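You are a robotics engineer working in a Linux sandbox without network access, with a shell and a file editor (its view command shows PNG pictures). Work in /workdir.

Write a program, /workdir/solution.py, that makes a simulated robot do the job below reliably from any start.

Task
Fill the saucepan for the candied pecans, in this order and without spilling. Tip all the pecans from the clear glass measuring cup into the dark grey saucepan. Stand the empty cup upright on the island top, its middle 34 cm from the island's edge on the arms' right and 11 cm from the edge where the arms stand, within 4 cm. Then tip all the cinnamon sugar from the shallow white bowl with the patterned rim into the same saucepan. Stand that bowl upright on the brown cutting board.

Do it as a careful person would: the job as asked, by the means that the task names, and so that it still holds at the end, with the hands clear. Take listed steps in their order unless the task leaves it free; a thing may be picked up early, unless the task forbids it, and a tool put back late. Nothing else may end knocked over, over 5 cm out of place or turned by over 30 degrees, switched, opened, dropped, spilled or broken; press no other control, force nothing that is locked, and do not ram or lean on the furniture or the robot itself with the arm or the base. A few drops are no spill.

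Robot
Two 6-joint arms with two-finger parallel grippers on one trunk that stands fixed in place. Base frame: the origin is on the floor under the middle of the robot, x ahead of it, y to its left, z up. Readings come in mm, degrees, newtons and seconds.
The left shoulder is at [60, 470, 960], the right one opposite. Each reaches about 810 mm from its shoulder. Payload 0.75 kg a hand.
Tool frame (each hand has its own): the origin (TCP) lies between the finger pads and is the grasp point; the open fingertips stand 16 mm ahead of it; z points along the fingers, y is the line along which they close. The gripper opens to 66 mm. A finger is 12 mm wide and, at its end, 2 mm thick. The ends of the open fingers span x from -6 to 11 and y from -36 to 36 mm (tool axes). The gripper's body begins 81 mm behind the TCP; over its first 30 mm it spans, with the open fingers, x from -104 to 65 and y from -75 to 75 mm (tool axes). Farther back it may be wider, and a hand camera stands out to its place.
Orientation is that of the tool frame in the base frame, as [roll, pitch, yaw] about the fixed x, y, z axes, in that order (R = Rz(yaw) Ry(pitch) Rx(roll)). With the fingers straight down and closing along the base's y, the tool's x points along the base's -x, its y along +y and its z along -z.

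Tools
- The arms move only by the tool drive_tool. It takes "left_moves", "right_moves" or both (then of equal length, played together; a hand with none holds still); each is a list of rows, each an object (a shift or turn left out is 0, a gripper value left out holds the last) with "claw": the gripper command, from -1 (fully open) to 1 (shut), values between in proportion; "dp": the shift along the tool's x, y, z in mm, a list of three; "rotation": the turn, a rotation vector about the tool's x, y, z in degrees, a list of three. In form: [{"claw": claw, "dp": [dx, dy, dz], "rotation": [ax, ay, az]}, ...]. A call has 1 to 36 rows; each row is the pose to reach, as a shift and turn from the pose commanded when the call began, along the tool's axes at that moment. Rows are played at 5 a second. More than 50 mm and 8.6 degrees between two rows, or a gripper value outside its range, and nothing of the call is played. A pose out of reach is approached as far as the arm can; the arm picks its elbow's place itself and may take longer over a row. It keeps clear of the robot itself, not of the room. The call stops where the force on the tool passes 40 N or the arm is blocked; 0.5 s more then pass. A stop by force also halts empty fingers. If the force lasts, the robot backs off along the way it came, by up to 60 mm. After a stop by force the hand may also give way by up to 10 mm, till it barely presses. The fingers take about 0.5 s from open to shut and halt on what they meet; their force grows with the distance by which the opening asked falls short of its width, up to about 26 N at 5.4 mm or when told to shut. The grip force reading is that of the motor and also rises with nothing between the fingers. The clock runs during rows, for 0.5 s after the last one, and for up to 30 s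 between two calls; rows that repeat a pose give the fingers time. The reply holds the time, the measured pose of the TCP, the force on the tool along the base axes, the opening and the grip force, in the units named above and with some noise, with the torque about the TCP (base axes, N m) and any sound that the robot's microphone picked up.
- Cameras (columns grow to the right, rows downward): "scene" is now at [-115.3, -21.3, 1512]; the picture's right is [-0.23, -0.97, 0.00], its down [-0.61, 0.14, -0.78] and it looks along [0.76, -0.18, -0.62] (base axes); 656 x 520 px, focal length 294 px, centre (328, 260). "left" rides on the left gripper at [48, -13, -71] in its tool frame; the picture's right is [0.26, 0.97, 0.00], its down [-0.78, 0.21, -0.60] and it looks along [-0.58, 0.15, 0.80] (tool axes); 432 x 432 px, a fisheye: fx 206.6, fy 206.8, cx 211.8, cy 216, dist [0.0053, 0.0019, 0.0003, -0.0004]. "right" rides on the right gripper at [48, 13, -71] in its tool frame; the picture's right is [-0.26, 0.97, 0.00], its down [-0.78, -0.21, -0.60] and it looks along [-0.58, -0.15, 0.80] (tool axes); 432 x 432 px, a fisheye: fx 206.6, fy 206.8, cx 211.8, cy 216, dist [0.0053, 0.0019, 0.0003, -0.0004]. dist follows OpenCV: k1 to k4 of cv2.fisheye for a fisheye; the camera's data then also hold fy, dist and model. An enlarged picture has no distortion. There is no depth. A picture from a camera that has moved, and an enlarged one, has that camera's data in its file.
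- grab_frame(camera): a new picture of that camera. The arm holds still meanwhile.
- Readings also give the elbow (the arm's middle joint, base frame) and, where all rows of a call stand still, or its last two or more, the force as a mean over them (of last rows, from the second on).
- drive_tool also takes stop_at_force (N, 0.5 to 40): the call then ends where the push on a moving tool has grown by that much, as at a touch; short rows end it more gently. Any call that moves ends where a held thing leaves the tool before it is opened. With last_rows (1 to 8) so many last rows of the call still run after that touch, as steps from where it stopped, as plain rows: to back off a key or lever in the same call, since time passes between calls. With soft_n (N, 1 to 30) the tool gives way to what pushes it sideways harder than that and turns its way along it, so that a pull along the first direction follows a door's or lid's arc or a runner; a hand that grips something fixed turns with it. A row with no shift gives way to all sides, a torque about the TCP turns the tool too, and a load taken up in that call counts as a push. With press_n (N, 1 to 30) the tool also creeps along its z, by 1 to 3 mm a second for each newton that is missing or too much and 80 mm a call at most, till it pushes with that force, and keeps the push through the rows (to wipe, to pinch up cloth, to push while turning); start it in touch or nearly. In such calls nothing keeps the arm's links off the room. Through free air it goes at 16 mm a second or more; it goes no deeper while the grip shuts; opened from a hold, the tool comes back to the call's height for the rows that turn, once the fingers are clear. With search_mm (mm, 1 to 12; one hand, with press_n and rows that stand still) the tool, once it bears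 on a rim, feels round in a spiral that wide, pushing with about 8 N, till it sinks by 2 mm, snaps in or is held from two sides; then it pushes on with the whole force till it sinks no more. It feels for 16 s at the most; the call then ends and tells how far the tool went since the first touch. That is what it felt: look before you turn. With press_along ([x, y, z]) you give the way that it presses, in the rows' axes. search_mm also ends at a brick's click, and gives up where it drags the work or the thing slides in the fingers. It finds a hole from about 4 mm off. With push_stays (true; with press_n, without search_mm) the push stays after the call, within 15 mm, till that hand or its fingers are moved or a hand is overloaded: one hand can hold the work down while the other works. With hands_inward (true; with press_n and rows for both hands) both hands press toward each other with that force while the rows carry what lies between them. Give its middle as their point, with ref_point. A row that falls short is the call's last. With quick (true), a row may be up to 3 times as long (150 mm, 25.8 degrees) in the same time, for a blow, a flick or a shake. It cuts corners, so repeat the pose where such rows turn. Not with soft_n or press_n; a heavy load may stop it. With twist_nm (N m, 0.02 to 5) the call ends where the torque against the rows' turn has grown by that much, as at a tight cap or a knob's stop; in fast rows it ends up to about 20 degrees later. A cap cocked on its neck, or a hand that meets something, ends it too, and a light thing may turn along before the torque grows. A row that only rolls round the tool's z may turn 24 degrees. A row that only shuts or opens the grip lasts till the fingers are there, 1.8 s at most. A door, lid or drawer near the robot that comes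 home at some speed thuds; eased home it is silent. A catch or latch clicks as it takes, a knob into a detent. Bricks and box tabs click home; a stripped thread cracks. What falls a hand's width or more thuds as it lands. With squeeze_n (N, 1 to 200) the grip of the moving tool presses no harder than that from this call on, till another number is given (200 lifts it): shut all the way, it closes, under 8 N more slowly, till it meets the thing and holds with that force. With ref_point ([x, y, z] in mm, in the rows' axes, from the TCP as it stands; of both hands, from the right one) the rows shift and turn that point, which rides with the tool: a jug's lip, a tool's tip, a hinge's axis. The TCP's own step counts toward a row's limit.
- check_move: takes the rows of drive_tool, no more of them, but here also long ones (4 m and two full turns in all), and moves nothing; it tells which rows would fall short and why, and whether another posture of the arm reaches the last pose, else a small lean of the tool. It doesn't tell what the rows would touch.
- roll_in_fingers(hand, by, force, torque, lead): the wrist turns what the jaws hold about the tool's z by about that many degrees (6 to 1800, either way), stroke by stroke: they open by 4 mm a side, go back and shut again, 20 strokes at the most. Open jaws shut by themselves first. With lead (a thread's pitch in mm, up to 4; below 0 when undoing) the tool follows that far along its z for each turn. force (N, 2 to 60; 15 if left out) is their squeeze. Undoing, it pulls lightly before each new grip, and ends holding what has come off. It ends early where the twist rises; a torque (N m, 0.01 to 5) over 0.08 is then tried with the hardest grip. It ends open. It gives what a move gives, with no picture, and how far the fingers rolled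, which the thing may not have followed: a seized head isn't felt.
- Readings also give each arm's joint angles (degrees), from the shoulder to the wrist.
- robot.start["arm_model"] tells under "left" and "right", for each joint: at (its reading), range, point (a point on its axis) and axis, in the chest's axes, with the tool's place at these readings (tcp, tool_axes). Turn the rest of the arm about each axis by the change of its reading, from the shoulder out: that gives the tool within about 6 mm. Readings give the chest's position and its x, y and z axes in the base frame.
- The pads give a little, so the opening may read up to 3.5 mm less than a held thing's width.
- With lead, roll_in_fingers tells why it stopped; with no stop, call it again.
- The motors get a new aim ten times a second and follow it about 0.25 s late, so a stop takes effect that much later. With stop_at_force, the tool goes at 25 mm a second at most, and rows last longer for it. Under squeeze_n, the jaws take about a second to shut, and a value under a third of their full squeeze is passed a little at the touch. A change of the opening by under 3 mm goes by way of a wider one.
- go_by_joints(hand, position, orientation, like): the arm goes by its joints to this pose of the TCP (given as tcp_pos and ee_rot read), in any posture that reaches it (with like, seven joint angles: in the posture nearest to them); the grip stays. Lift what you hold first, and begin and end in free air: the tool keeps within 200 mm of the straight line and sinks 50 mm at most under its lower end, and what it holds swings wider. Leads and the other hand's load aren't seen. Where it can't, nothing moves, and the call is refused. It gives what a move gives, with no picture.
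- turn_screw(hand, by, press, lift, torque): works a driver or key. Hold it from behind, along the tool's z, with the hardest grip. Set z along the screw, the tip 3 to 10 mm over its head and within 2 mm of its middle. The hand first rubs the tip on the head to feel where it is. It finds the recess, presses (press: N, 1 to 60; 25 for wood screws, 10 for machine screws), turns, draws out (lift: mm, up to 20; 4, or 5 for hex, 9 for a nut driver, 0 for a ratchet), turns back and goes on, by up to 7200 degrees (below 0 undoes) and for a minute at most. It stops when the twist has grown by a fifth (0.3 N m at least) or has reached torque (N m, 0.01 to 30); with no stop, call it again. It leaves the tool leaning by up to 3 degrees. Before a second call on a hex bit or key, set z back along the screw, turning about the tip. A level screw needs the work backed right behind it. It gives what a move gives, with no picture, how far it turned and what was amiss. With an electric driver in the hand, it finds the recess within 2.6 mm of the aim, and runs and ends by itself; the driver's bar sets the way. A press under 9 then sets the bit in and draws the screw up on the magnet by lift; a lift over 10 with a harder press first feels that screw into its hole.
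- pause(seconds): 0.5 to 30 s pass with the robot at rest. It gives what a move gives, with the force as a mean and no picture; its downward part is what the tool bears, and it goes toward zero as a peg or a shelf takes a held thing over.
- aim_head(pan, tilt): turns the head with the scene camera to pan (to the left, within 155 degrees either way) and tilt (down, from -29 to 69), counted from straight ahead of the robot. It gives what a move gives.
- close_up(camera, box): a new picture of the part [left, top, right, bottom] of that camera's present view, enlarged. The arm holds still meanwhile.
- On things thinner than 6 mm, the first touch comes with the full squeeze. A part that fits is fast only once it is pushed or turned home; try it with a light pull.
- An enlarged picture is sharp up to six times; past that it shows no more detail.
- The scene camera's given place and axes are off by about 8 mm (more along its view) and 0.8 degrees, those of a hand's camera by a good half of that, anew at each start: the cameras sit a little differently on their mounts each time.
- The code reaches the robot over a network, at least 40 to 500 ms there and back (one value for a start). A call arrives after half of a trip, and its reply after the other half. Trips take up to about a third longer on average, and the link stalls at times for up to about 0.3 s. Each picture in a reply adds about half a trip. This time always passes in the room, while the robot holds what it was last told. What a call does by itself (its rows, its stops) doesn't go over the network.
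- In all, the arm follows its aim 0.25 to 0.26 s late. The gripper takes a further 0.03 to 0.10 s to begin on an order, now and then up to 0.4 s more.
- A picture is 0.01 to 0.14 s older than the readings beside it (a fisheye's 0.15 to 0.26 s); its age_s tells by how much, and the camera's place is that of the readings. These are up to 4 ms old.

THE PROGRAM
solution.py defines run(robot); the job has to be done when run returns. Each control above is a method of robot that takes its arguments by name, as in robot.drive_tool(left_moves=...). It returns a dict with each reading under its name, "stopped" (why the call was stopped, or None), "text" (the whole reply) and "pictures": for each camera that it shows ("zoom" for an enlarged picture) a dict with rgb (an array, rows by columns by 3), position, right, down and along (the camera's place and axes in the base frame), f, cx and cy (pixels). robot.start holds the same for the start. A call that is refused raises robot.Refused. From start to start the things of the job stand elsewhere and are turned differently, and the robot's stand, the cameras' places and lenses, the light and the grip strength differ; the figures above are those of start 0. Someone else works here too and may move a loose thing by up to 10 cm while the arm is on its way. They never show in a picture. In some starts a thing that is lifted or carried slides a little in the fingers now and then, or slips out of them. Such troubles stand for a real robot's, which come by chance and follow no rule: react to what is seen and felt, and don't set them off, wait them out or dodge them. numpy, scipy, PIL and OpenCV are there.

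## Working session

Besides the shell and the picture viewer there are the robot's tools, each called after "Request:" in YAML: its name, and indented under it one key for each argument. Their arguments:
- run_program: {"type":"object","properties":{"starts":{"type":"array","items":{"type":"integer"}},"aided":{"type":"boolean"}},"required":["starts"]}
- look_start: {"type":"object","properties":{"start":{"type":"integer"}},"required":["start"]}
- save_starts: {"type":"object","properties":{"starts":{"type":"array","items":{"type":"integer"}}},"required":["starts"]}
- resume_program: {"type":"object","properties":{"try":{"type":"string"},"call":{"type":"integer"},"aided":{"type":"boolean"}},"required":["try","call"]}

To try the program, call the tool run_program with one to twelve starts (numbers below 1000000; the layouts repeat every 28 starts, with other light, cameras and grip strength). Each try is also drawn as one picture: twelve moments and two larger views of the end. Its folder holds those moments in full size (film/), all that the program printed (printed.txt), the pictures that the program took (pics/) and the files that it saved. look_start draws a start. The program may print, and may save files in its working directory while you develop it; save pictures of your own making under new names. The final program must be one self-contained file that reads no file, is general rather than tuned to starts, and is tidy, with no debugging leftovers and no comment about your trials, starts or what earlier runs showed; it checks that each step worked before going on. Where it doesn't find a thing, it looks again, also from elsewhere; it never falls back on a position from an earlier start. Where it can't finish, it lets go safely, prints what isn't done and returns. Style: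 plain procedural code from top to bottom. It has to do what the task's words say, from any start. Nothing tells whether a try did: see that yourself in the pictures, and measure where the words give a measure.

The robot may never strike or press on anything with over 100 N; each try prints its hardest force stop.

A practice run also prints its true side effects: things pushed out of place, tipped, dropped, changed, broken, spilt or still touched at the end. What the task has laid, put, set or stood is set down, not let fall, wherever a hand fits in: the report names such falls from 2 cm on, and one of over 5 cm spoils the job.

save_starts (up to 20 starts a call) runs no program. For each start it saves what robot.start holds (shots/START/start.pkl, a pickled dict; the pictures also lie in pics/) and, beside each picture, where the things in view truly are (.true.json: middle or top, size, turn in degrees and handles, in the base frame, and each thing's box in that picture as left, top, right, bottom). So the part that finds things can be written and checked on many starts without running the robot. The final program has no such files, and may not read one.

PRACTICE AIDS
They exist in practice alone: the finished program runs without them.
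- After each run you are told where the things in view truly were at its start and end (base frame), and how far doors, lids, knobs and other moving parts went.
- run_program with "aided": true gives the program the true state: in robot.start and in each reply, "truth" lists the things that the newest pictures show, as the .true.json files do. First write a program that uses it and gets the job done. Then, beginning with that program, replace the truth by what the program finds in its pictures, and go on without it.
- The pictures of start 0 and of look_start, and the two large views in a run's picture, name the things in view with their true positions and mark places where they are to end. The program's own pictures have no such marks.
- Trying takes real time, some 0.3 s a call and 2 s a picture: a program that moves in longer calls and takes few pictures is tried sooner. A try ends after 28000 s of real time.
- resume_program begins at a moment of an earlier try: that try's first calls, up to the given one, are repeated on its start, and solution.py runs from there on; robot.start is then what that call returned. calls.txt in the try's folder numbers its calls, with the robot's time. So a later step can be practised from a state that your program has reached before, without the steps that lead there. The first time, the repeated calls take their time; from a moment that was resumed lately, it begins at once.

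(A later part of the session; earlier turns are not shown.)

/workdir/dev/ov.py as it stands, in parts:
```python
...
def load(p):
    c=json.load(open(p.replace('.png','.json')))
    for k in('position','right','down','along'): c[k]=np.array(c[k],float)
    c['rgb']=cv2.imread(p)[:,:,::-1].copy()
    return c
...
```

```bash
cd /workdir; cat src/c_arm.py src/e_plan.py; cat dev/expc.py dev/ov.py dev/core.py
```

```text
# ---------------------------------------------------------------- arms

def describe_arm(start, hand):
    model = start['arm_model'][hand]
    shoulder, elbow, wrist = (np.array(model['point'][i]) for i in (1, 3, 5))
    return {
        'hand': hand, 'shoulder': shoulder + start['chest position'],
        'links': [np.linalg.norm(a - b) for a, b in ((shoulder, elbow), (elbow, wrist), (wrist, model['tcp']))],
        'home': tool_pose(start, hand), 'aim': tool_pose(start, hand), 'sag': np.zeros(6), 'way': np.zeros(6),
    }


def tool_pose(reply, hand):
    R = Rotation.from_euler('xyz', reply[hand + '_ee_rot'], degrees=True).as_matrix()
    return pose(R, reply[hand + '_tcp_pos'])


def wrist_offset(arm, T):
    return T[:3, 3] - arm['links'][2] * T[:3, 2] - arm['shoulder']


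def arm_angles(arm, T):
    """Swivel, shoulder, elbow, forearm roll, wrist bend and hand roll that put the tool at T."""
    upper, fore = arm['links'][:2]
    w = wrist_offset(arm, T)
    d = min(np.linalg.norm(w), upper + fore - 0.1)
    at_shoulder = np.degrees(np.arccos((d * d + upper ** 2 - fore ** 2) / (2 * d * upper)))
    at_wrist = np.degrees(np.arccos((d * d + fore ** 2 - upper ** 2) / (2 * d * fore)))
    rise = np.degrees(np.arctan2(w[2], np.hypot(w[0], w[1])))
    forearm = turn(UP, azimuth(w)) @ turn(Y, at_wrist - rise)
    wrist = Rotation.from_matrix(forearm.T @ T[:3, :3] @ FOREARM_TO_TOOL.T).as_euler('XYX', degrees=True)
    return np.r_[azimuth(w), rise + at_shoulder, at_shoulder + at_wrist, wrist]


def arm_pose(arm, q):
    upper = turn(UP, q[0]) @ turn(Y, -q[1])
    forearm = upper @ turn(Y, q[2])
    R = forearm @ Rotation.from_euler('XYX', q[3:], degrees=True).as_matrix() @ FOREARM_TO_TOOL
    return pose(R, arm['shoulder'] + np.array(arm['links']) @ [upper[:, 0], forearm[:, 0], R[:, 2]])


def strain(arm, poses):
    """By how many degrees the poses ask for an awkward wrist: 0 if they are all comfortable."""
    q = np.array([arm_angles(arm, T) for T in poses])
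    return max(0.0, 20 - q[:, 4].min(), q[:, 4].max() - 116, np.abs(q[:, [3, 5]]).max() - 162)


def within_reach(arm, T):
    """T, drawn level towards the shoulder as far as it is beyond reach."""
    w = wrist_offset(arm, T)
    beyond = np.hypot(w[0], w[1]) - np.sqrt(max(REACH ** 2 - w[2] ** 2, 0.0))
    return shifted(T, -max(beyond, 0.0) * heading(azimuth(w)))


def stiction(arm, T):
    """How far each joint's command must lead before the joint moves."""
    lever = np.linalg.norm((T[:3, 3] - arm['shoulder'])[:2])
    return np.array([0.15, 0.002 * lever, 0.55, 0.4, 0.3, 0.3])


def here(bot, arm):
    return tool_pose(bot['now'], arm['hand'])


def play(bot, arm, aims, claw=None):
    """Send commanded poses to the arm. Returns why it stopped early, or None."""
    aims = steps(arm['aim'], aims, 48, 8.3)
    for first in range(0, len(aims), 36):
        chunk = aims[first:first + 36]
        rows = []
        for T in chunk:
            D = np.linalg.inv(arm['aim']) @ T
            rows.append({'dp': D[:3, 3].tolist(), 'rotation': rotvec(D[:3, :3]).tolist()})
            if claw is not None:
                rows[-1]['claw'] = claw
        bot['now'] = bot['robot'].drive_tool(**{arm['hand'] + '_moves': rows})
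        if bot['now']['stopped']:
            arm['aim'] = here(bot, arm)
            return bot['now']['stopped']
        arm['aim'] = chunk[-1]
    return None


def glide(bot, arm, path, mm=25.0, deg=6.0, claw=None, learn=True):
    """Take the tool along the path, with each joint's command leading by its sag and its stiction."""
    q = arm_angles(arm, here(bot, arm))
    aims = []
    for T in steps(here(bot, arm), path, mm, deg):
        q_before, q = q, arm_angles(arm, T)
        arm['way'] = np.clip(arm['way'] + wrap(q - q_before) / 0.15, -1, 1)
        lead = stiction(arm, T) * arm['way']
        aims.append(arm_pose(arm, q + arm['sag'] + lead))
    stopped = play(bot, arm, aims, claw)
    if learn and not stopped:
        lag = wrap(arm_angles(arm, arm['aim']) - arm_angles(arm, here(bot, arm)))
        arm['sag'] = np.clip(lag - lead, -4.0, 4.0)
    return stopped


def settle(bot, arm, T, within):
    """Correct the tool's place till it is that near to T; tells whether it is."""
    for _ in range(3):
        if gap(T, here(bot, arm))[0] < within or glide(bot, arm, [T], mm=8):
            break
    return gap(T, here(bot, arm))[0] < 2 * within


def set_claw(bot, arm, claw):
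    play(bot, arm, [arm['aim']] * 4, claw)
    return bot['now'][arm['hand'] + '_gripper_width']


# ---------------------------------------------------------------- planning

def pinch(vessel, bearing, side):
    """The tool's pose in the vessel's frame for a pinch on the wall at that bearing, slanting to that side."""
    outward, along = heading(bearing), heading(bearing + 90.0 * side)
    wall, slant = np.radians([vessel['wall'], vessel['slant']])
    down = -np.cos(wall) * UP - np.sin(wall) * outward
    z = np.cos(slant) * down + np.sin(slant) * along
    y = -side * (np.cos(wall) * outward - np.sin(wall) * UP)
    centring = 0.5 * vessel['depth'] * np.tan(slant) - 4 * np.sin(slant)
    return pose(np.c_[np.cross(y, z), y, z], vessel['radius'] * outward + vessel['depth'] * down + centring * along)


def pour_pose(arm, vessel, hold, pan, tilt, lip_turn, swing):
    """The tool's pose with the vessel tipped by tilt and its lip low over the pan, and how far it falls short.

    lip_turn takes the lip round the rim, from opposite the pinch towards the hand's camera.
    swing takes the wrist round the lip, from the line to the shoulder.
    """
    lip_bearing = hold['bearing'] + 180.0 + hold['side'] * lip_turn
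    tipped = turn(Y, tilt) @ turn(UP, -lip_bearing)
    V = pose(tipped, -tipped @ (vessel['radius'] * heading(lip_bearing)))
    wrist = carried(V @ hold['grip'], -arm['links'][2] * UP)
    direction = azimuth(arm['shoulder'] - pan) + swing - azimuth(wrist)
    V = pose(turn(UP, direction), pan - 18.0 * heading(direction)) @ V
    T = V @ hold['grip']
    lowest = min(carried(V, outline(vessel))[:, 2].min(), carried(T, HAND_POINTS)[:, 2].min())
    T = within_reach(arm, shifted(T, (pan[2] + CLEARANCE - lowest) * UP))
    lip = carried(T @ np.linalg.inv(hold['grip']), vessel['radius'] * heading(lip_bearing))
    return T, np.linalg.norm((lip + 18.0 * heading(direction) - pan)[:2]), lip[2] - pan[2]


def plan_pour(arm, vessel, hold, pan):
    """The tool's poses from upright to fully tipped, with their tilts; None if the pan can't be served."""
    tilts = np.linspace(0.0, vessel['empty_at'], 13)
    flowing = tilts > vessel['holds_to']
    best = (np.inf, None)
    for lip_turns, swing in itertools.product(vessel['lip_turns'], range(-60, 61, 10)):
        turns = np.interp(tilts, [vessel['holds_to'], vessel['holds_to'] + 45], lip_turns)
        poses, short, high = zip(*[pour_pose(arm, vessel, hold, pan, *at, swing) for at in zip(tilts, turns)])
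        short, high = np.array(short)[flowing], np.array(high)[flowing]
        q = np.array([arm_angles(arm, T) for T in poses])
        travel = np.abs(np.diff(q[:, 3:], axis=0)).sum()
        cost = short.max() + short.mean() + 0.5 * high.mean() + 0.05 * travel + 3 * strain(arm, poses)
        if short.max() < 45 and strain(arm, poses) < 8 and cost < best[0]:
            best = (cost, list(zip(tilts, poses)), lip_turns, swing, short, high, q)
    return best




WATCH=['glass measuring cup']
def grasp(C,r,g,s,a,depth,side=1,fwd=0):
    e=heading(g); t=heading(g+90*side)
    wd=-(np.cos(np.radians(s))*UP+np.sin(np.radians(s))*e); n=np.cos(np.radians(s))*e-np.sin(np.radians(s))*UP
    z=np.cos(np.radians(a))*wd+np.sin(np.radians(a))*t; y=-n*side; x=np.cross(y,z)
    return pose(np.c_[x,y,z],C+r*e+depth*wd+fwd*t)
def truth(bot,name):
    for t in bot['now'].get('truth',[]):
        if t['name']==name: return t
def rep(bot,hand,tag):
    n=bot['now']; T=tool_pose(n,hand); A=bot['aim'][hand]
    s=' '.join('%s %s y%s t%s %s'%(t['name'][:5],t['centre'],t['yaw'],t['tilt'],t['foot_top_z']) for t in n.get('truth',[]) if t['name'] in WATCH)
    print(tag,n['stopped'] or '','p',T[:3,3].round(),'off',(T[:3,3]-A[:3,3]).round(),rotvec(T[:3,:3]@A[:3,:3].T).round(1),'Fz',n[hand+'_ft_force'][2],'w',n[hand+'_gripper_width'],n[hand+'_grip_force'],s)
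def zoom(bot,P,h=55):
    c=bot['scene']; u=project(c,P)
    return bot['robot'].close_up(camera='scene',box=[int(u[0]-h),int(u[1]-h*0.8),int(u[0]+h),int(u[1]+h*0.8)])
def settle(bot,hand,T,n=1):
    for i in range(n):
        M=tool_pose(bot['now'],hand); A=bot['aim'][hand]
        move(bot,hand,[pose(T[:3,:3]@M[:3,:3].T@A[:3,:3],A[:3,3]+T[:3,3]-M[:3,3])],mm=10)
def cup_centre(bot):
    t=truth(bot,'glass measuring cup'); return np.array([*t['centre'][:2],1008.])+18*heading(t['yaw']),t['yaw']
import json,numpy as np,cv2
def load(p):
    c=json.load(open(p.replace('.png','.json')))
    for k in('position','right','down','along'): c[k]=np.array(c[k],float)
    c['rgb']=cv2.imread(p)[:,:,::-1].copy()
    return c
def proj(c,P):
    d=np.asarray(P,float)-c['position']; x=d@c['right'];y=d@c['down'];z=d@c['along']
    if c.get('model')=='fisheye':
        r=np.hypot(x,y)+1e-9; th=np.arctan2(r,z); k=c['dist']
        t=th*(1+k[0]*th**2+k[1]*th**4+k[2]*th**6+k[3]*th**8)
        return np.stack([c['cx']+c['f']*t*x/r,c['cy']+c['fy']*t*y/r],-1)
    return np.stack([c['cx']+c['f']*x/z,c['cy']+c.get('fy',c['f'])*y/z],-1)
def back(c,u,v,z):
    d=c['along']+c['right']*(u-c['cx'])/c['f']+c['down']*(v-c['cy'])/c['f']
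    return c['position']+d*(z-c['position'][2])/d[2]
def circ(P):
    P=np.array(P)[:,:2]; A=np.c_[2*P,np.ones(len(P))]; s=np.linalg.lstsq(A,(P**2).sum(1),rcond=None)[0]
    r=np.sqrt(s[2]+s[0]**2+s[1]**2); return s[:2].round(1),r.round(1),(np.linalg.norm(P-s[:2],axis=1)-r).round(1)
import numpy as np
import cv2
from scipy.optimize import least_squares
from scipy.spatial.transform import Rotation

UP = np.array([0.0, 0.0, 1.0])


def unit(v):
    return np.asarray(v, float) / np.linalg.norm(v)


def heading(deg):
    return np.array([np.cos(np.radians(deg)), np.sin(np.radians(deg)), 0.0])


def azimuth(v):
    return float(np.degrees(np.arctan2(v[1], v[0])))


def wrap(deg):
    return (deg + 180.0) % 360.0 - 180.0


def turn(axis, deg):
    return Rotation.from_rotvec(unit(axis) * np.radians(deg)).as_matrix()


def rotvec(R):
    return np.degrees(Rotation.from_matrix(R).as_rotvec())


def pose(R, p):
    T = np.eye(4)
    T[:3, :3], T[:3, 3] = R, p
    return T


def shifted(T, d):
    return pose(T[:3, :3], T[:3, 3] + d)


def apply(T, P):
    return np.asarray(P, float) @ T[:3, :3].T + T[:3, 3]


def between(A, B, s):
    R = Rotation.from_rotvec(np.radians(rotvec(B[:3, :3] @ A[:3, :3].T)) * s).as_matrix() @ A[:3, :3]
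    return pose(R, A[:3, 3] + s * (B[:3, 3] - A[:3, 3]))


def gap(A, B):
    return np.linalg.norm(A[:3, 3] - B[:3, 3]), np.linalg.norm(rotvec(A[:3, :3] @ B[:3, :3].T))


def tool_pose(reply, hand):
    R = Rotation.from_euler('xyz', reply[hand + '_ee_rot'], degrees=True).as_matrix()
    return pose(R, reply[hand + '_tcp_pos'])


def project(cam, P):
    d = np.asarray(P, float) - cam['position']
    x, y, z = d @ cam['right'], d @ cam['down'], d @ cam['along']
    if cam.get('model') == 'fisheye':
        r = np.hypot(x, y) + 1e-9
        a, k = np.arctan2(r, z), cam['dist']
        s = a * (1 + k[0] * a ** 2 + k[1] * a ** 4 + k[2] * a ** 6 + k[3] * a ** 8) / r
    else:
        s = 1 / np.maximum(z, 1e-6)
    return np.stack([cam['cx'] + cam['f'] * s * x, cam['cy'] + cam.get('fy', cam['f']) * s * y], -1)


def steps(T0, path, mm, deg):
    out = []
    for T in path:
        d, a = gap(T0, T)
        n = max(1, int(np.ceil(max(d / mm, a / deg))))
        out += [between(T0, T, (i + 1) / n) for i in range(n)]
        T0 = T
    return out


def begin(robot):
    s = robot.start
    return {'robot': robot, 'now': s, 'aim': {h: tool_pose(s, h) for h in ('left', 'right')}}


def play(bot, hand, poses, claw=None, **options):
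    for i in range(0, len(poses), 36):
        back = np.linalg.inv(bot['aim'][hand])
        rows = []
        for T in poses[i:i + 36]:
            D = back @ T
            rows.append({'dp': D[:3, 3].tolist(), 'rotation': rotvec(D[:3, :3]).tolist()})
            if claw is not None:
                rows[-1]['claw'] = claw
        bot['now'] = bot['robot'].drive_tool(**{hand + '_moves': rows}, **options)
        if bot['now']['stopped']:
            bot['aim'][hand] = tool_pose(bot['now'], hand)
            return bot['now']['stopped']
        bot['aim'][hand] = poses[i:i + 36][-1]
    return None


def move(bot, hand, path, mm=30, deg=7, claw=None, **options):
    return play(bot, hand, steps(bot['aim'][hand], path, mm, deg), claw, **options)
```

```bash
cd /workdir; cat dev/exp8.py; cat dev/tplan.py; cat dev/mont.py; cat runs/012_start0/printed.txt | head -80; python3 -c "
import pickle
s=pickle.load(open('shots/0/start.pkl','rb'))
print(s.keys())
print({k:(v if k!='rgb' else v.shape) for k,v in s['pictures']['left'].items()})
"; cat shots/0/pics/*scene*.true.json | head -c 6000
```

```text
WATCH=['patterned bowl']
def follow(bot,h,path,**k):
    M=tool_pose(bot['now'],h); A=bot['aim'][h]
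    dp=A[:3,3]-M[:3,3]; dR=A[:3,:3]@M[:3,:3].T
    move(bot,h,[pose(dR@T[:3,:3],T[:3,3]+dp) for T in path],**k)
def run(robot):
    bot=begin(robot); bot['scene']=robot.start['pictures']['scene']
    h='left'
    t=truth(bot,'saucepan'); pan=np.array([t['centre'][0]-88.5,t['centre'][1],1006.])
    for s,depth in ((40,18),(52,18)):
        print('== slope',s)
        C=np.array([*truth(bot,'patterned bowl')['centre'][:2],970.]); g=azimuth([60,470,0]-C)
        G=grasp(C,75,g,s,0,depth,-1); z=G[:3,2]
        move(bot,h,[shifted(G,[0,0,110]-10*z)],claw=0.0); rep(bot,h,'look'); robot.grab_frame(camera=h)
        move(bot,h,[shifted(G,-55*z)]); settle(bot,h,shifted(G,-55*z),2); rep(bot,h,'pre'); robot.grab_frame(camera=h)
        follow(bot,h,[G],mm=10); settle(bot,h,G,2); rep(bot,h,'at'); robot.grab_frame(camera=h)
        play(bot,h,[bot['aim'][h]]*3,claw=1); rep(bot,h,'shut')
        A0=bot['aim'][h]
        for up in (40,80):
            move(bot,h,[shifted(A0,[0,0,up])],mm=15); rep(bot,h,'lift')
        robot.grab_frame(camera=h)
        if s==40:
            move(bot,h,[shifted(A0,[0,0,-5])],mm=10); rep(bot,h,'down')
            play(bot,h,[bot['aim'][h]]*3,claw=0.0)
            move(bot,h,[shifted(A0,-55*z)],mm=15); rep(bot,h,'off')
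    move(bot,h,[shifted(A0,[0,0,150])],mm=15)
    G0=grasp(np.zeros(3),75,0,52,0,18,-1)
    al=azimuth(pan-[60,470,0])
    tilts=(0,25,40,50,60,70,80,90,100,110)
    p=plan(h,G0,BOWL,77,180-65,al-75,pan,tilts,20,45)
    for th,(T,up) in zip(tilts,p):
        follow(bot,h,[T],mm=15,deg=2.5); rep(bot,h,'tilt %d up %d err %s J %s'%(th,up,np.round(gap(T,tool_pose(bot['now'],h))),np.round(joints(h,T))))
        if th>=50: zoom(bot,pan+[0,0,40],80)
    robot.grab_frame(camera=h)
import pickle,time
for f in ('a_head','b_geom','c_arm','e_plan'): exec(open(f'/workdir/src/{f}.py').read())
np.set_printoptions(suppress=True,linewidth=200)
S=pickle.load(open('/workdir/shots/0/start.pkl','rb'))
for v in (CUP,BOWL):
    arm=describe_arm(S,v['hand']); print(arm['links'],arm_angles(arm,arm['home']).round(1),gap(arm_pose(arm,arm_angles(arm,arm['home'])),arm['home']))
    for side in (-1,1):
      hold={'bearing':60*-side,'side':side}; hold['grip']=pinch(v,hold['bearing'],side)
      for pan in ([460,47],[460,-53],[510,97],[460,97],[510,-3],[530,117],[560,47],[400,-100]):
        t=time.time(); b=plan_pour(arm,v,hold,np.array([*pan,1006.]))
        if b[1] is None: print(side,pan,'none'); continue
        q=b[6]; print(side,pan,round(b[0]),b[2],b[3],'short',b[4].round(),'high',b[5].round(),'roll',q[[0,6,-1],3].round(),'bend',q[:,4].min().round(),q[:,4].max().round(),'tw',q[[0,6,-1],5].round(),round(time.time()-t,2))
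import sys,glob
from PIL import Image,ImageDraw
out=sys.argv[1]; cols=int(sys.argv[2]); h=int(sys.argv[3]); fs=sys.argv[4:]
ims=[Image.open(f).convert('RGB') for f in fs]; ims=[i.resize((int(i.width*h/i.height),h),Image.LANCZOS) for i in ims]
w=max(i.width for i in ims); W=Image.new('RGB',(w*cols,h*((len(ims)+cols-1)//cols)))
for k,i in enumerate(ims):
    ImageDraw.Draw(i).text((3,3),'/'.join(fs[k].split('/')[-3::2]),fill=(255,255,0)); W.paste(i,(k%cols*w,k//cols*h))
W.save(out)
== slope 40
look  p [ 432.  268. 1080.] off [-0.  0.  6.] [ 0.3 -0.4  0. ] Fz 9.1 w 33.1 0.2 patte [494.0, 235.0, 946.0] y91.0 t0 [921.0, 970.0]
pre  p [406. 283. 996.] off [-0. -2. -8.] [0.7 1.  0. ] Fz -4.3 w 33.1 0.1 patte [494.0, 235.0, 946.0] y91.0 t0 [921.0, 970.0]
at  p [439. 264. 958.] off [-1.  3.  1.] [0.1 0.  0.3] Fz -0.9 w 33.1 0.0 patte [494.0, 235.0, 946.0] y91.0 t0 [921.0, 970.0]
shut  p [439. 264. 956.] off [-1.  2. -1.] [ 0.4  0.1 -0.2] Fz -1.0 w 3.1 26.0 patte [492.0, 228.0, 950.0] y84.0 t6 [917.0, 982.0]
lift  p [437. 265. 978.] off [ -4.   4. -19.] [ 1.5  2.1 -0.2] Fz -14.2 w 3.1 26.2 patte [490.0, 230.0, 969.0] y85.0 t4 [938.0, 1000.0]
lift  p [ 439.  264. 1017.] off [ -1.   2. -20.] [ 1.6  2.2 -0.1] Fz -12.9 w 3.1 25.8 patte [493.0, 229.0, 1008.0] y85.0 t4 [977.0, 1039.0]
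down  p [441. 262. 955.] off [0. 1. 3.] [ 0.3 -0.1 -0.1] Fz 6.8 w 3.1 25.8 patte [494.0, 227.0, 949.0] y85.0 t6 [916.0, 981.0]
off  p [414. 277. 992.] off [ 5. -1. -7.] [0.8 0.7 0. ] Fz -0.3 w 33.1 0.1 patte [496.0, 227.0, 946.0] y85.0 t0 [921.0, 970.0]
== slope 52
look  p [ 436.  263. 1059.] off [ -0.   2. -16.] [1.5 2.1 0.2] Fz -9.4 w 33.1 0.1 patte [496.0, 227.0, 946.0] y85.0 t0 [921.0, 970.0]
pre  p [404. 280. 992.] off [ 1. -0. -7.] [0.6 0.7 0.2] Fz -5.5 w 33.1 0.0 patte [496.0, 227.0, 946.0] y85.0 t0 [921.0, 970.0]
at  p [444. 255. 960.] off [-3.  0.  1.] [ 0.7  0.1 -0.2] Fz 2.5 w 33.1 0.0 patte [496.0, 227.0, 946.0] y85.0 t0 [921.0, 970.0]
shut  p [444. 256. 959.] off [-3.  0.  0.] [0.5 0.3 0. ] Fz 0.3 w 3.1 25.9 patte [499.0, 222.0, 965.0] y81.0 t17 [913.0, 1018.0]
lift  p [444. 258. 978.] off [ -4.   2. -20.] [ 1.5  2.4 -0. ] Fz -14.6 w 3.1 26.2 patte [498.0, 223.0, 982.0] y81.0 t14 [933.0, 1031.0]
lift  p [ 446.  256. 1018.] off [ -1.   1. -21.] [ 1.5  2.4 -0. ] Fz -14.4 w 3.1 26.3 patte [501.0, 222.0, 1022.0] y82.0 t14 [973.0, 1071.0]
tilt 0 up 94 err [15.  2.] J [445. -39.  40. -38.]  p [ 473.  183. 1103.] off [-2.  2. -9.] [1.  0.7 0. ] Fz -9.6 w 3.1 26.2 patte [506.0, 127.0, 1109.0] y54.0 t17 [1056.0, 1161.0]
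tilt 25 up 70 err [2. 0.] J [466.   1.  43. -58.]  p [ 474.  177. 1111.] off [-2.  3. -8.] [0.8 0.8 0.1] Fz -11.1 w 3.1 26.2 patte [507.0, 122.0, 1104.0] y54.0 t23 [1040.0, 1168.0]
tilt 40 up 54 err [2. 0.] J [474.  22.  47. -68.]  p [ 469.  165. 1119.] off [-1.  2. -7.] [0.9 0.7 0. ] Fz -10.9 w 3.1 25.5 patte [503.0, 111.0, 1105.0] y53.0 t36 [1029.0, 1182.0]
tilt 50 up 43 err [2. 0.] J [479.  35.  52. -73.]  p [ 462.  157. 1120.] off [-1.  2. -9.] [ 1.1  1.  -0.2] Fz -11.3 w 3.1 26.0 patte [498.0, 104.0, 1103.0] y52.0 t45 [1021.0, 1184.0]
tilt 60 up 34 err [0. 0.] J [483.  46.  57. -76.]  p [ 455.  145. 1124.] off [-2.  2. -8.] [ 0.9  0.8 -0.3] Fz -10.0 w 3.1 26.3 patte [492.0, 95.0, 1104.0] y51.0 t54 [1020.0, 1189.0]
tilt 70 up 29 err [2. 0.] J [489.  55.  62. -77.]  p [ 447.  131. 1126.] off [ -1.   1. -10.] [ 1.   0.9 -0.1] Fz -10.6 w 3.1 26.2 patte [486.0, 84.0, 1103.0] y48.0 t64 [1019.0, 1187.0]
tilt 80 up 29 err [1. 0.] J [496.  64.  68. -76.]  p [ 438.  117. 1136.] off [-1.  0. -9.] [0.9 0.9 0.2] Fz -9.5 w 3.1 26.0 patte [480.0, 73.0, 1111.0] y44.0 t73 [1029.0, 1193.0]
tilt 90 up 29 err [1. 0.] J [501.  71.  74. -74.]  p [ 430.  102. 1138.] off [-1.  0. -9.] [1.  1.1 0.1] Fz -9.9 w 3.1 25.9 patte [473.0, 62.0, 1111.0] y23.0 t83 [1027.0, 1195.0]
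tilt 100 up 29 err [1. 0.] J [505.  78.  78. -72.]  p [ 420.   87. 1139.] off [ 0.  0. -9.] [1.1 1.2 0.1] Fz -7.9 w 3.1 25.7 patte [466.0, 51.0, 1112.0] y-77.0 t93 [1026.0, 1197.0]
tilt 110 up 29 err [0. 0.] J [507.  85.  82. -69.]  p [ 410.   72. 1136.] off [ 1.  0. -9.] [1.1 1.2 0.3] Fz -6.7 w 3.1 26.2 patte [458.0, 40.0, 1109.0] y-106.0 t102 [1018.0, 1199.0]
dict_keys(['stopped', 'text', 'time_s', 'left_tcp_pos', 'left_ee_rot', 'left_ft_force', 'left_ft_torque', 'left_gripper_width', 'left_grip_force', 'left_joint angles', 'left_elbow', 'right_tcp_pos', 'right_ee_rot', 'right_ft_force', 'right_ft_torque', 'right_gripper_width', 'right_grip_force', 'right_joint angles', 'right_elbow', 'chest position', 'chest axes', 'head pan, tilt', 'pictures', 'arm_model'])
{'position': array([ 252.1,  456.9, 1228.1]), 'right': array([-0.2593,  0.9658,  0.0024]), 'down': array([0.7811, 0.2083, 0.5886]), 'along': array([ 0.568 ,  0.1546, -0.8084]), 'f': 206.6, 'cx': 211.8, 'cy': 216.0, 'fy': 206.8, 'dist': array([ 0.0053,  0.0019,  0.0003, -0.0004]), 'model': 'fisheye', 'age_s': 0.194, 'rgb': (432, 432, 3)}
{"time_s": 0.0, "things": [{"name": "glass measuring cup", "centre": [484.0, -179.0, 961.0], "size": [157.0, 110.0, 93.0], "yaw": -75.0, "tilt": 0, "foot_top_z": [915.0, 1008.0], "handles": [[466.0, -110.0, 973.0]], "box": [313, 251, 367, 297]}, {"name": "saucepan", "centre": [548.0, 47.0, 988.0], "size": [359.0, 182.0, 133.0], "yaw": 0.0, "tilt": 0, "foot_top_z": [921.0, 1054.0], "handles": [[665.0, 47.0, 1045.0]], "box": [216, 218, 290, 333]}, {"name": "island top", "centre": [940.0, 427.0, 898.0], "size": [1887.0, 1280.0, 34.0], "yaw": 90.0, "tilt": 0, "foot_top_z": [881.0, 915.0], "box": [0, 156, 480, 420]}, {"name": "patterned bowl", "centre": [494.0, 235.0, 946.0], "size": [156.0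, 152.0, 49.0], "yaw": 91.0, "tilt": 0, "foot_top_z": [921.0, 970.0], "box": [147, 278, 213, 322]}]}
```

View /workdir/start0/pics/000_scene.png

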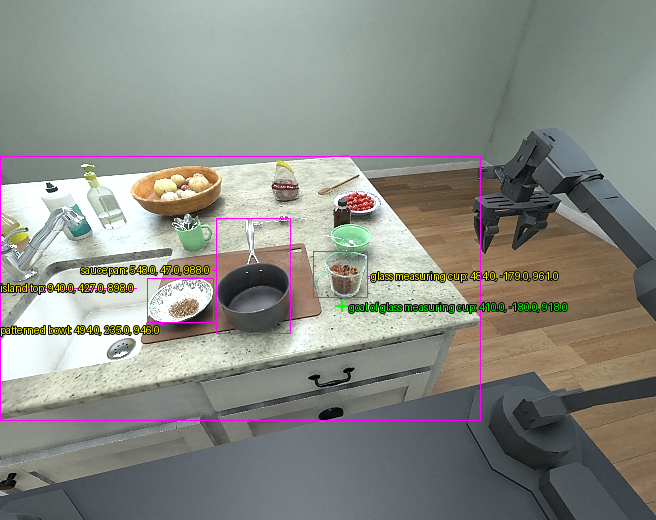

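```bash
cd /workdir; ls runs/012_start0/pics runs/011_start1/pics runs/010_start3/pics; cat runs/011_start1/printed.txt | cut -c1-200; python3 dev/mont.py dev/m.png 4 400 $(ls runs/011_start1/pics/*right.png | head -8) $(ls runs/012_start0/pics/*left.png | sed -n 2,5p)
```

```text
runs/010_start3/pics:
000_left.json
000_left.png
000_right.json
000_right.png
000_scene.json
000_scene.png
006_right.json
006_right.png
010_right.json
010_right.png

runs/011_start1/pics:
000_left.json
000_left.png
000_right.json
000_right.png
000_scene.json
000_scene.png
007_right.json
007_right.png
029_right.json
029_right.png
051_right.json
051_right.png
073_right.json
073_right.png

runs/012_start0/pics:
000_left.json
000_left.png
000_right.json
000_right.png
000_scene.json
000_scene.png
002_left.json
002_left.png
007_left.json
007_left.png
011_left.json
011_left.png
016_left.json
016_left.png
022_left.json
022_left.png
027_left.json
027_left.png
031_left.json
031_left.png
036_left.json
036_left.png
044_zoom.json
044_zoom.png
046_zoom.json
046_zoom.png
048_zoom.json
048_zoom.png
050_zoom.json
050_zoom.png
053_zoom.json
053_zoom.png
055_zoom.json
055_zoom.png
057_zoom.json
057_zoom.png
058_left.json
058_left.png
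== a 10 depth 24
at  p [ 440. -186.  984.] off [-1.  1.  5.] [-0.6 -0.5  0.2] Fz 7.0 w 33.0 0.0 glass [484.0, -179.0, 961.0] y-75.0 t0 [915.0, 1008.0]
shut  p [ 441. -188.  984.] off [0. 0. 4.] [-0.4 -0.5 -0.1] Fz 7.5 w 4.0 22.0 glass [483.0, -178.0, 961.0] y-75.0 t0 [915.0, 1008.0]
lift  p [ 438. -189.  999.] off [ -2.  -1. -10.] [-1.4  1.1  0.1] Fz -11.5 w 3.8 22.4 glass [479.0, -179.0, 974.0] y-73.0 t4 [923.0, 1025.0]
lift  p [ 440. -188. 1026.] off [ -1.  -0. -13.] [-1.4  1.3  0.1] Fz -11.9 w 3.8 22.2 glass [480.0, -178.0, 1001.0] y-74.0 t5 [949.0, 1052.0]
lift  p [ 440. -187. 1057.] off [ -1.   1. -12.] [-1.2  0.9  0.1] Fz -13.2 w 4.2 21.6 glass [479.0, -182.0, 990.0] y-73.0 t14 [924.0, 1055.0]
lift  p [ 441. -186. 1091.] off [ 0.  2. -8.] [-0.9  0.5  0.2] Fz -15.8 w 5.5 21.9 glass [470.0, -182.0, 1017.0] y-75.0 t24 [949.0, 1085.0]
psi 0  p [ 454. -189. 1110.] off [-21.   5. -26.] [ -7.2 -36.2  -0.1] Fz -5.0 w 0.0 17.4 glass [449.0, -185.0, 961.0] y-77.0 t0 [915.0, 1008.0]
back stopped in row 1 (right hand): the held thing left the tool; the commanded pose is now the measured one p [ 453. -189. 1114.] off [0. 0. 0.] [0. 0. 0.] Fz -7.6 w 0.0 17.6 glass [449.0, -185.0, 96
psi 60  p [ 451. -208. 1102.] off [  3.   1. -12.] [-0.9  1.7  0.4] Fz 2.1 w 0.0 17.7 glass [449.0, -185.0, 961.0] y-77.0 t0 [915.0, 1008.0]
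back  p [ 438. -191. 1100.] off [-3. -3.  1.] [ 0.6 -0.  -0. ] Fz -11.1 w 0.0 17.3 glass [449.0, -185.0, 961.0] y-77.0 t0 [915.0, 1008.0]
== a 25 depth 24
at  p [ 395. -186.  984.] off [-0.  0.  5.] [ 0.3 -0.5  0. ] Fz 4.7 w 33.0 0.0 glass [439.0, -180.0, 961.0] y-73.0 t0 [915.0, 1008.0]
shut  p [ 396. -187.  984.] off [ 1. -1.  5.] [ 0.2 -0.6 -0. ] Fz 0.2 w 5.9 21.8 glass [436.0, -176.0, 961.0] y-68.0 t0 [915.0, 1008.0]
lift  p [ 393. -187.  996.] off [ -2.  -1. -13.] [-1.1  1.5 -0.2] Fz -11.5 w 5.5 21.8 glass [431.0, -178.0, 970.0] y-70.0 t6 [915.0, 1025.0]
lift  p [ 393. -187. 1017.] off [ -2.  -0. -22.] [-1.7  2.5 -0. ] Fz -13.8 w 5.5 21.7 glass [431.0, -178.0, 990.0] y-70.0 t6 [934.0, 1046.0]
lift  p [ 395. -185. 1045.] off [ -0.   1. -24.] [-2.   2.8  0.1] Fz -14.0 w 5.5 21.8 glass [433.0, -177.0, 1018.0] y-69.0 t7 [962.0, 1074.0]
lift  p [ 398. -185. 1075.] off [  2.   1. -24.] [-1.7  2.5  0.2] Fz -13.2 w 5.5 22.0 glass [436.0, -176.0, 1048.0] y-69.0 t6 [992.0, 1104.0]
psi 0  p [ 426. -190. 1128.] off [-3.  1. -8.] [-1.  -2.3 -0.8] Fz -15.2 w 5.5 21.8 glass [430.0, -177.0, 1084.0] y-85.0 t60 [986.0, 1183.0]
back  p [ 396. -185. 1075.] off [  1.   1. -23.] [-1.6 -0.2 -0.4] Fz 1.7 w 5.2 21.9 glass [436.0, -176.0, 1051.0] y-69.0 t4 [998.0, 1104.0]
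psi 60  p [ 399. -209. 1110.] off [-5. -1. -7.] [-1.5 -2.2 -0.3] Fz 1.6 w 5.5 22.0 glass [430.0, -176.0, 1096.0] y-68.0 t64 [1005.0, 1188.0]
back  p [ 392. -189. 1084.] off [ -3.  -3. -15.] [-1.  -1.3 -0.4] Fz -13.4 w 4.8 21.8 glass [433.0, -179.0, 1058.0] y-71.0 t4 [1005.0, 1110.0]
== a 35 depth 22
at  p [ 397. -176.  983.] off [ 1. -1. -2.] [-0.1 -3.3 -0.2] Fz 0.8 w 32.5 0.0 glass [442.0, -171.0, 961.0] y-75.0 t0 [915.0, 1008.0]
shut  p [ 398. -176.  984.] off [ 3. -1. -1.] [ 0.2 -3.3 -0.2] Fz 3.0 w 8.4 22.3 glass [438.0, -171.0, 963.0] y-74.0 t3 [913.0, 1013.0]
lift  p [ 395. -178.  992.] off [ -1.  -3. -23.] [-1.4 -0.6 -0.3] Fz -12.6 w 7.1 21.6 glass [432.0, -170.0, 966.0] y-71.0 t5 [911.0, 1021.0]
lift  p [ 396. -177. 1016.] off [ -0.  -3. -29.] [-2.   0.  -0.5] Fz -15.0 w 7.1 21.9 glass [433.0, -170.0, 989.0] y-71.0 t6 [934.0, 1044.0]
lift  p [ 395. -177. 1046.] off [ -1.  -2. -29.] [-2.   0.  -0.6] Fz -14.6 w 7.1 22.2 glass [432.0, -170.0, 1019.0] y-71.0 t6 [964.0, 1074.0]
lift  p [ 395. -175. 1075.] off [ -1.  -1. -30.] [-2.1  0.1 -0.5] Fz -13.5 w 7.1 22.0 glass [432.0, -169.0, 1048.0] y-71.0 t6 [993.0, 1103.0]
psi 0  p [ 433. -183. 1134.] off [-3. -2. -8.] [-1.1 -2.6 -0.4] Fz -14.4 w 6.9 21.9 glass [434.0, -171.0, 1090.0] y-88.0 t62 [992.0, 1189.0]
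back  p [ 396. -175. 1082.] off [  1.  -0. -23.] [-1.5  0.1 -0.4] Fz 0.8 w 6.9 22.3 glass [434.0, -168.0, 1055.0] y-71.0 t6 [999.0, 1111.0]
psi 60  p [ 400. -202. 1114.] off [-6.  1. -8.] [-1.5 -2.5  0.1] Fz 1.9 w 6.9 22.3 glass [429.0, -170.0, 1100.0] y-68.0 t64 [1009.0, 1191.0]
back  p [ 393. -176. 1085.] off [ -3.  -1. -20.] [-1.2 -0.8 -0.7] Fz -13.6 w 7.1 21.6 glass [431.0, -169.0, 1059.0] y-71.0 t6 [1003.0, 1115.0]
== a 45 depth 20
at  p [ 393. -170.  988.] off [ 5. -1.  2.] [ 0.3 -3.8 -0.2] Fz 4.9 w 33.8 0.5 glass [435.0, -164.0, 962.0] y-71.0 t0 [915.0, 1008.0]
shut  p [ 394. -171.  989.] off [ 6. -1.  2.] [ 0.3 -3.9 -0.3] Fz 5.1 w 11.5 22.3 glass [432.0, -167.0, 964.0] y-74.0 t4 [913.0, 1014.0]
lift  p [ 390. -172.  993.] off [  2.  -3. -24.] [-1.4 -0.9 -0.4] Fz -12.2 w 10.5 22.2 glass [426.0, -167.0, 963.0] y-72.0 t2 [913.0, 1013.0]
lift  p [ 388. -172. 1017.] off [  0.  -3. -29.] [-1.7  0.1 -0.5] Fz -15.5 w 8.4 22.3 glass [423.0, -161.0, 985.0] y-65.0 t7 [927.0, 1043.0]
lift  p [ 388. -170. 1047.] off [  0.  -0. -30.] [-1.8  0.1 -0.5] Fz -14.6 w 8.4 22.1 glass [423.0, -160.0, 1014.0] y-65.0 t7 [956.0, 1073.0]
lift  p [ 389. -169. 1077.] off [  1.   0. -30.] [-1.8  0.1 -0.5] Fz -14.2 w 8.4 22.2 glass [424.0, -159.0, 1045.0] y-65.0 t7 [987.0, 1103.0]
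psi 0  p [ 428. -175. 1135.] off [-3. -2. -9.] [-1.3 -2.7 -0.3] Fz -7.1 w 6.7 22.4 glass [422.0, -155.0, 1089.0] y-85.0 t63 [985.0, 1194.0]
back  p [ 388. -169. 1083.] off [  0.   0. -23.] [-1.6  0.4 -0.4] Fz -0.4 w 5.9 21.8 glass [424.0, -146.0, 1049.0] y-53.0 t15 [981.0, 1117.0]
psi 60  p [ 395. -198. 1117.] off [-6.  1. -8.] [-1.5 -2.3  0.3] Fz 1.8 w 5.7 21.9 glass [421.0, -148.0, 1108.0] y-28.0 t72 [1008.0, 1207.0]
back  p [ 386. -170. 1078.] off [ -2.  -1. -29.] [-2.   0.6 -0.5] Fz -12.4 w 5.9 22.4 glass [422.0, -149.0, 1037.0] y-55.0 t10 [977.0, 1096.0]
```

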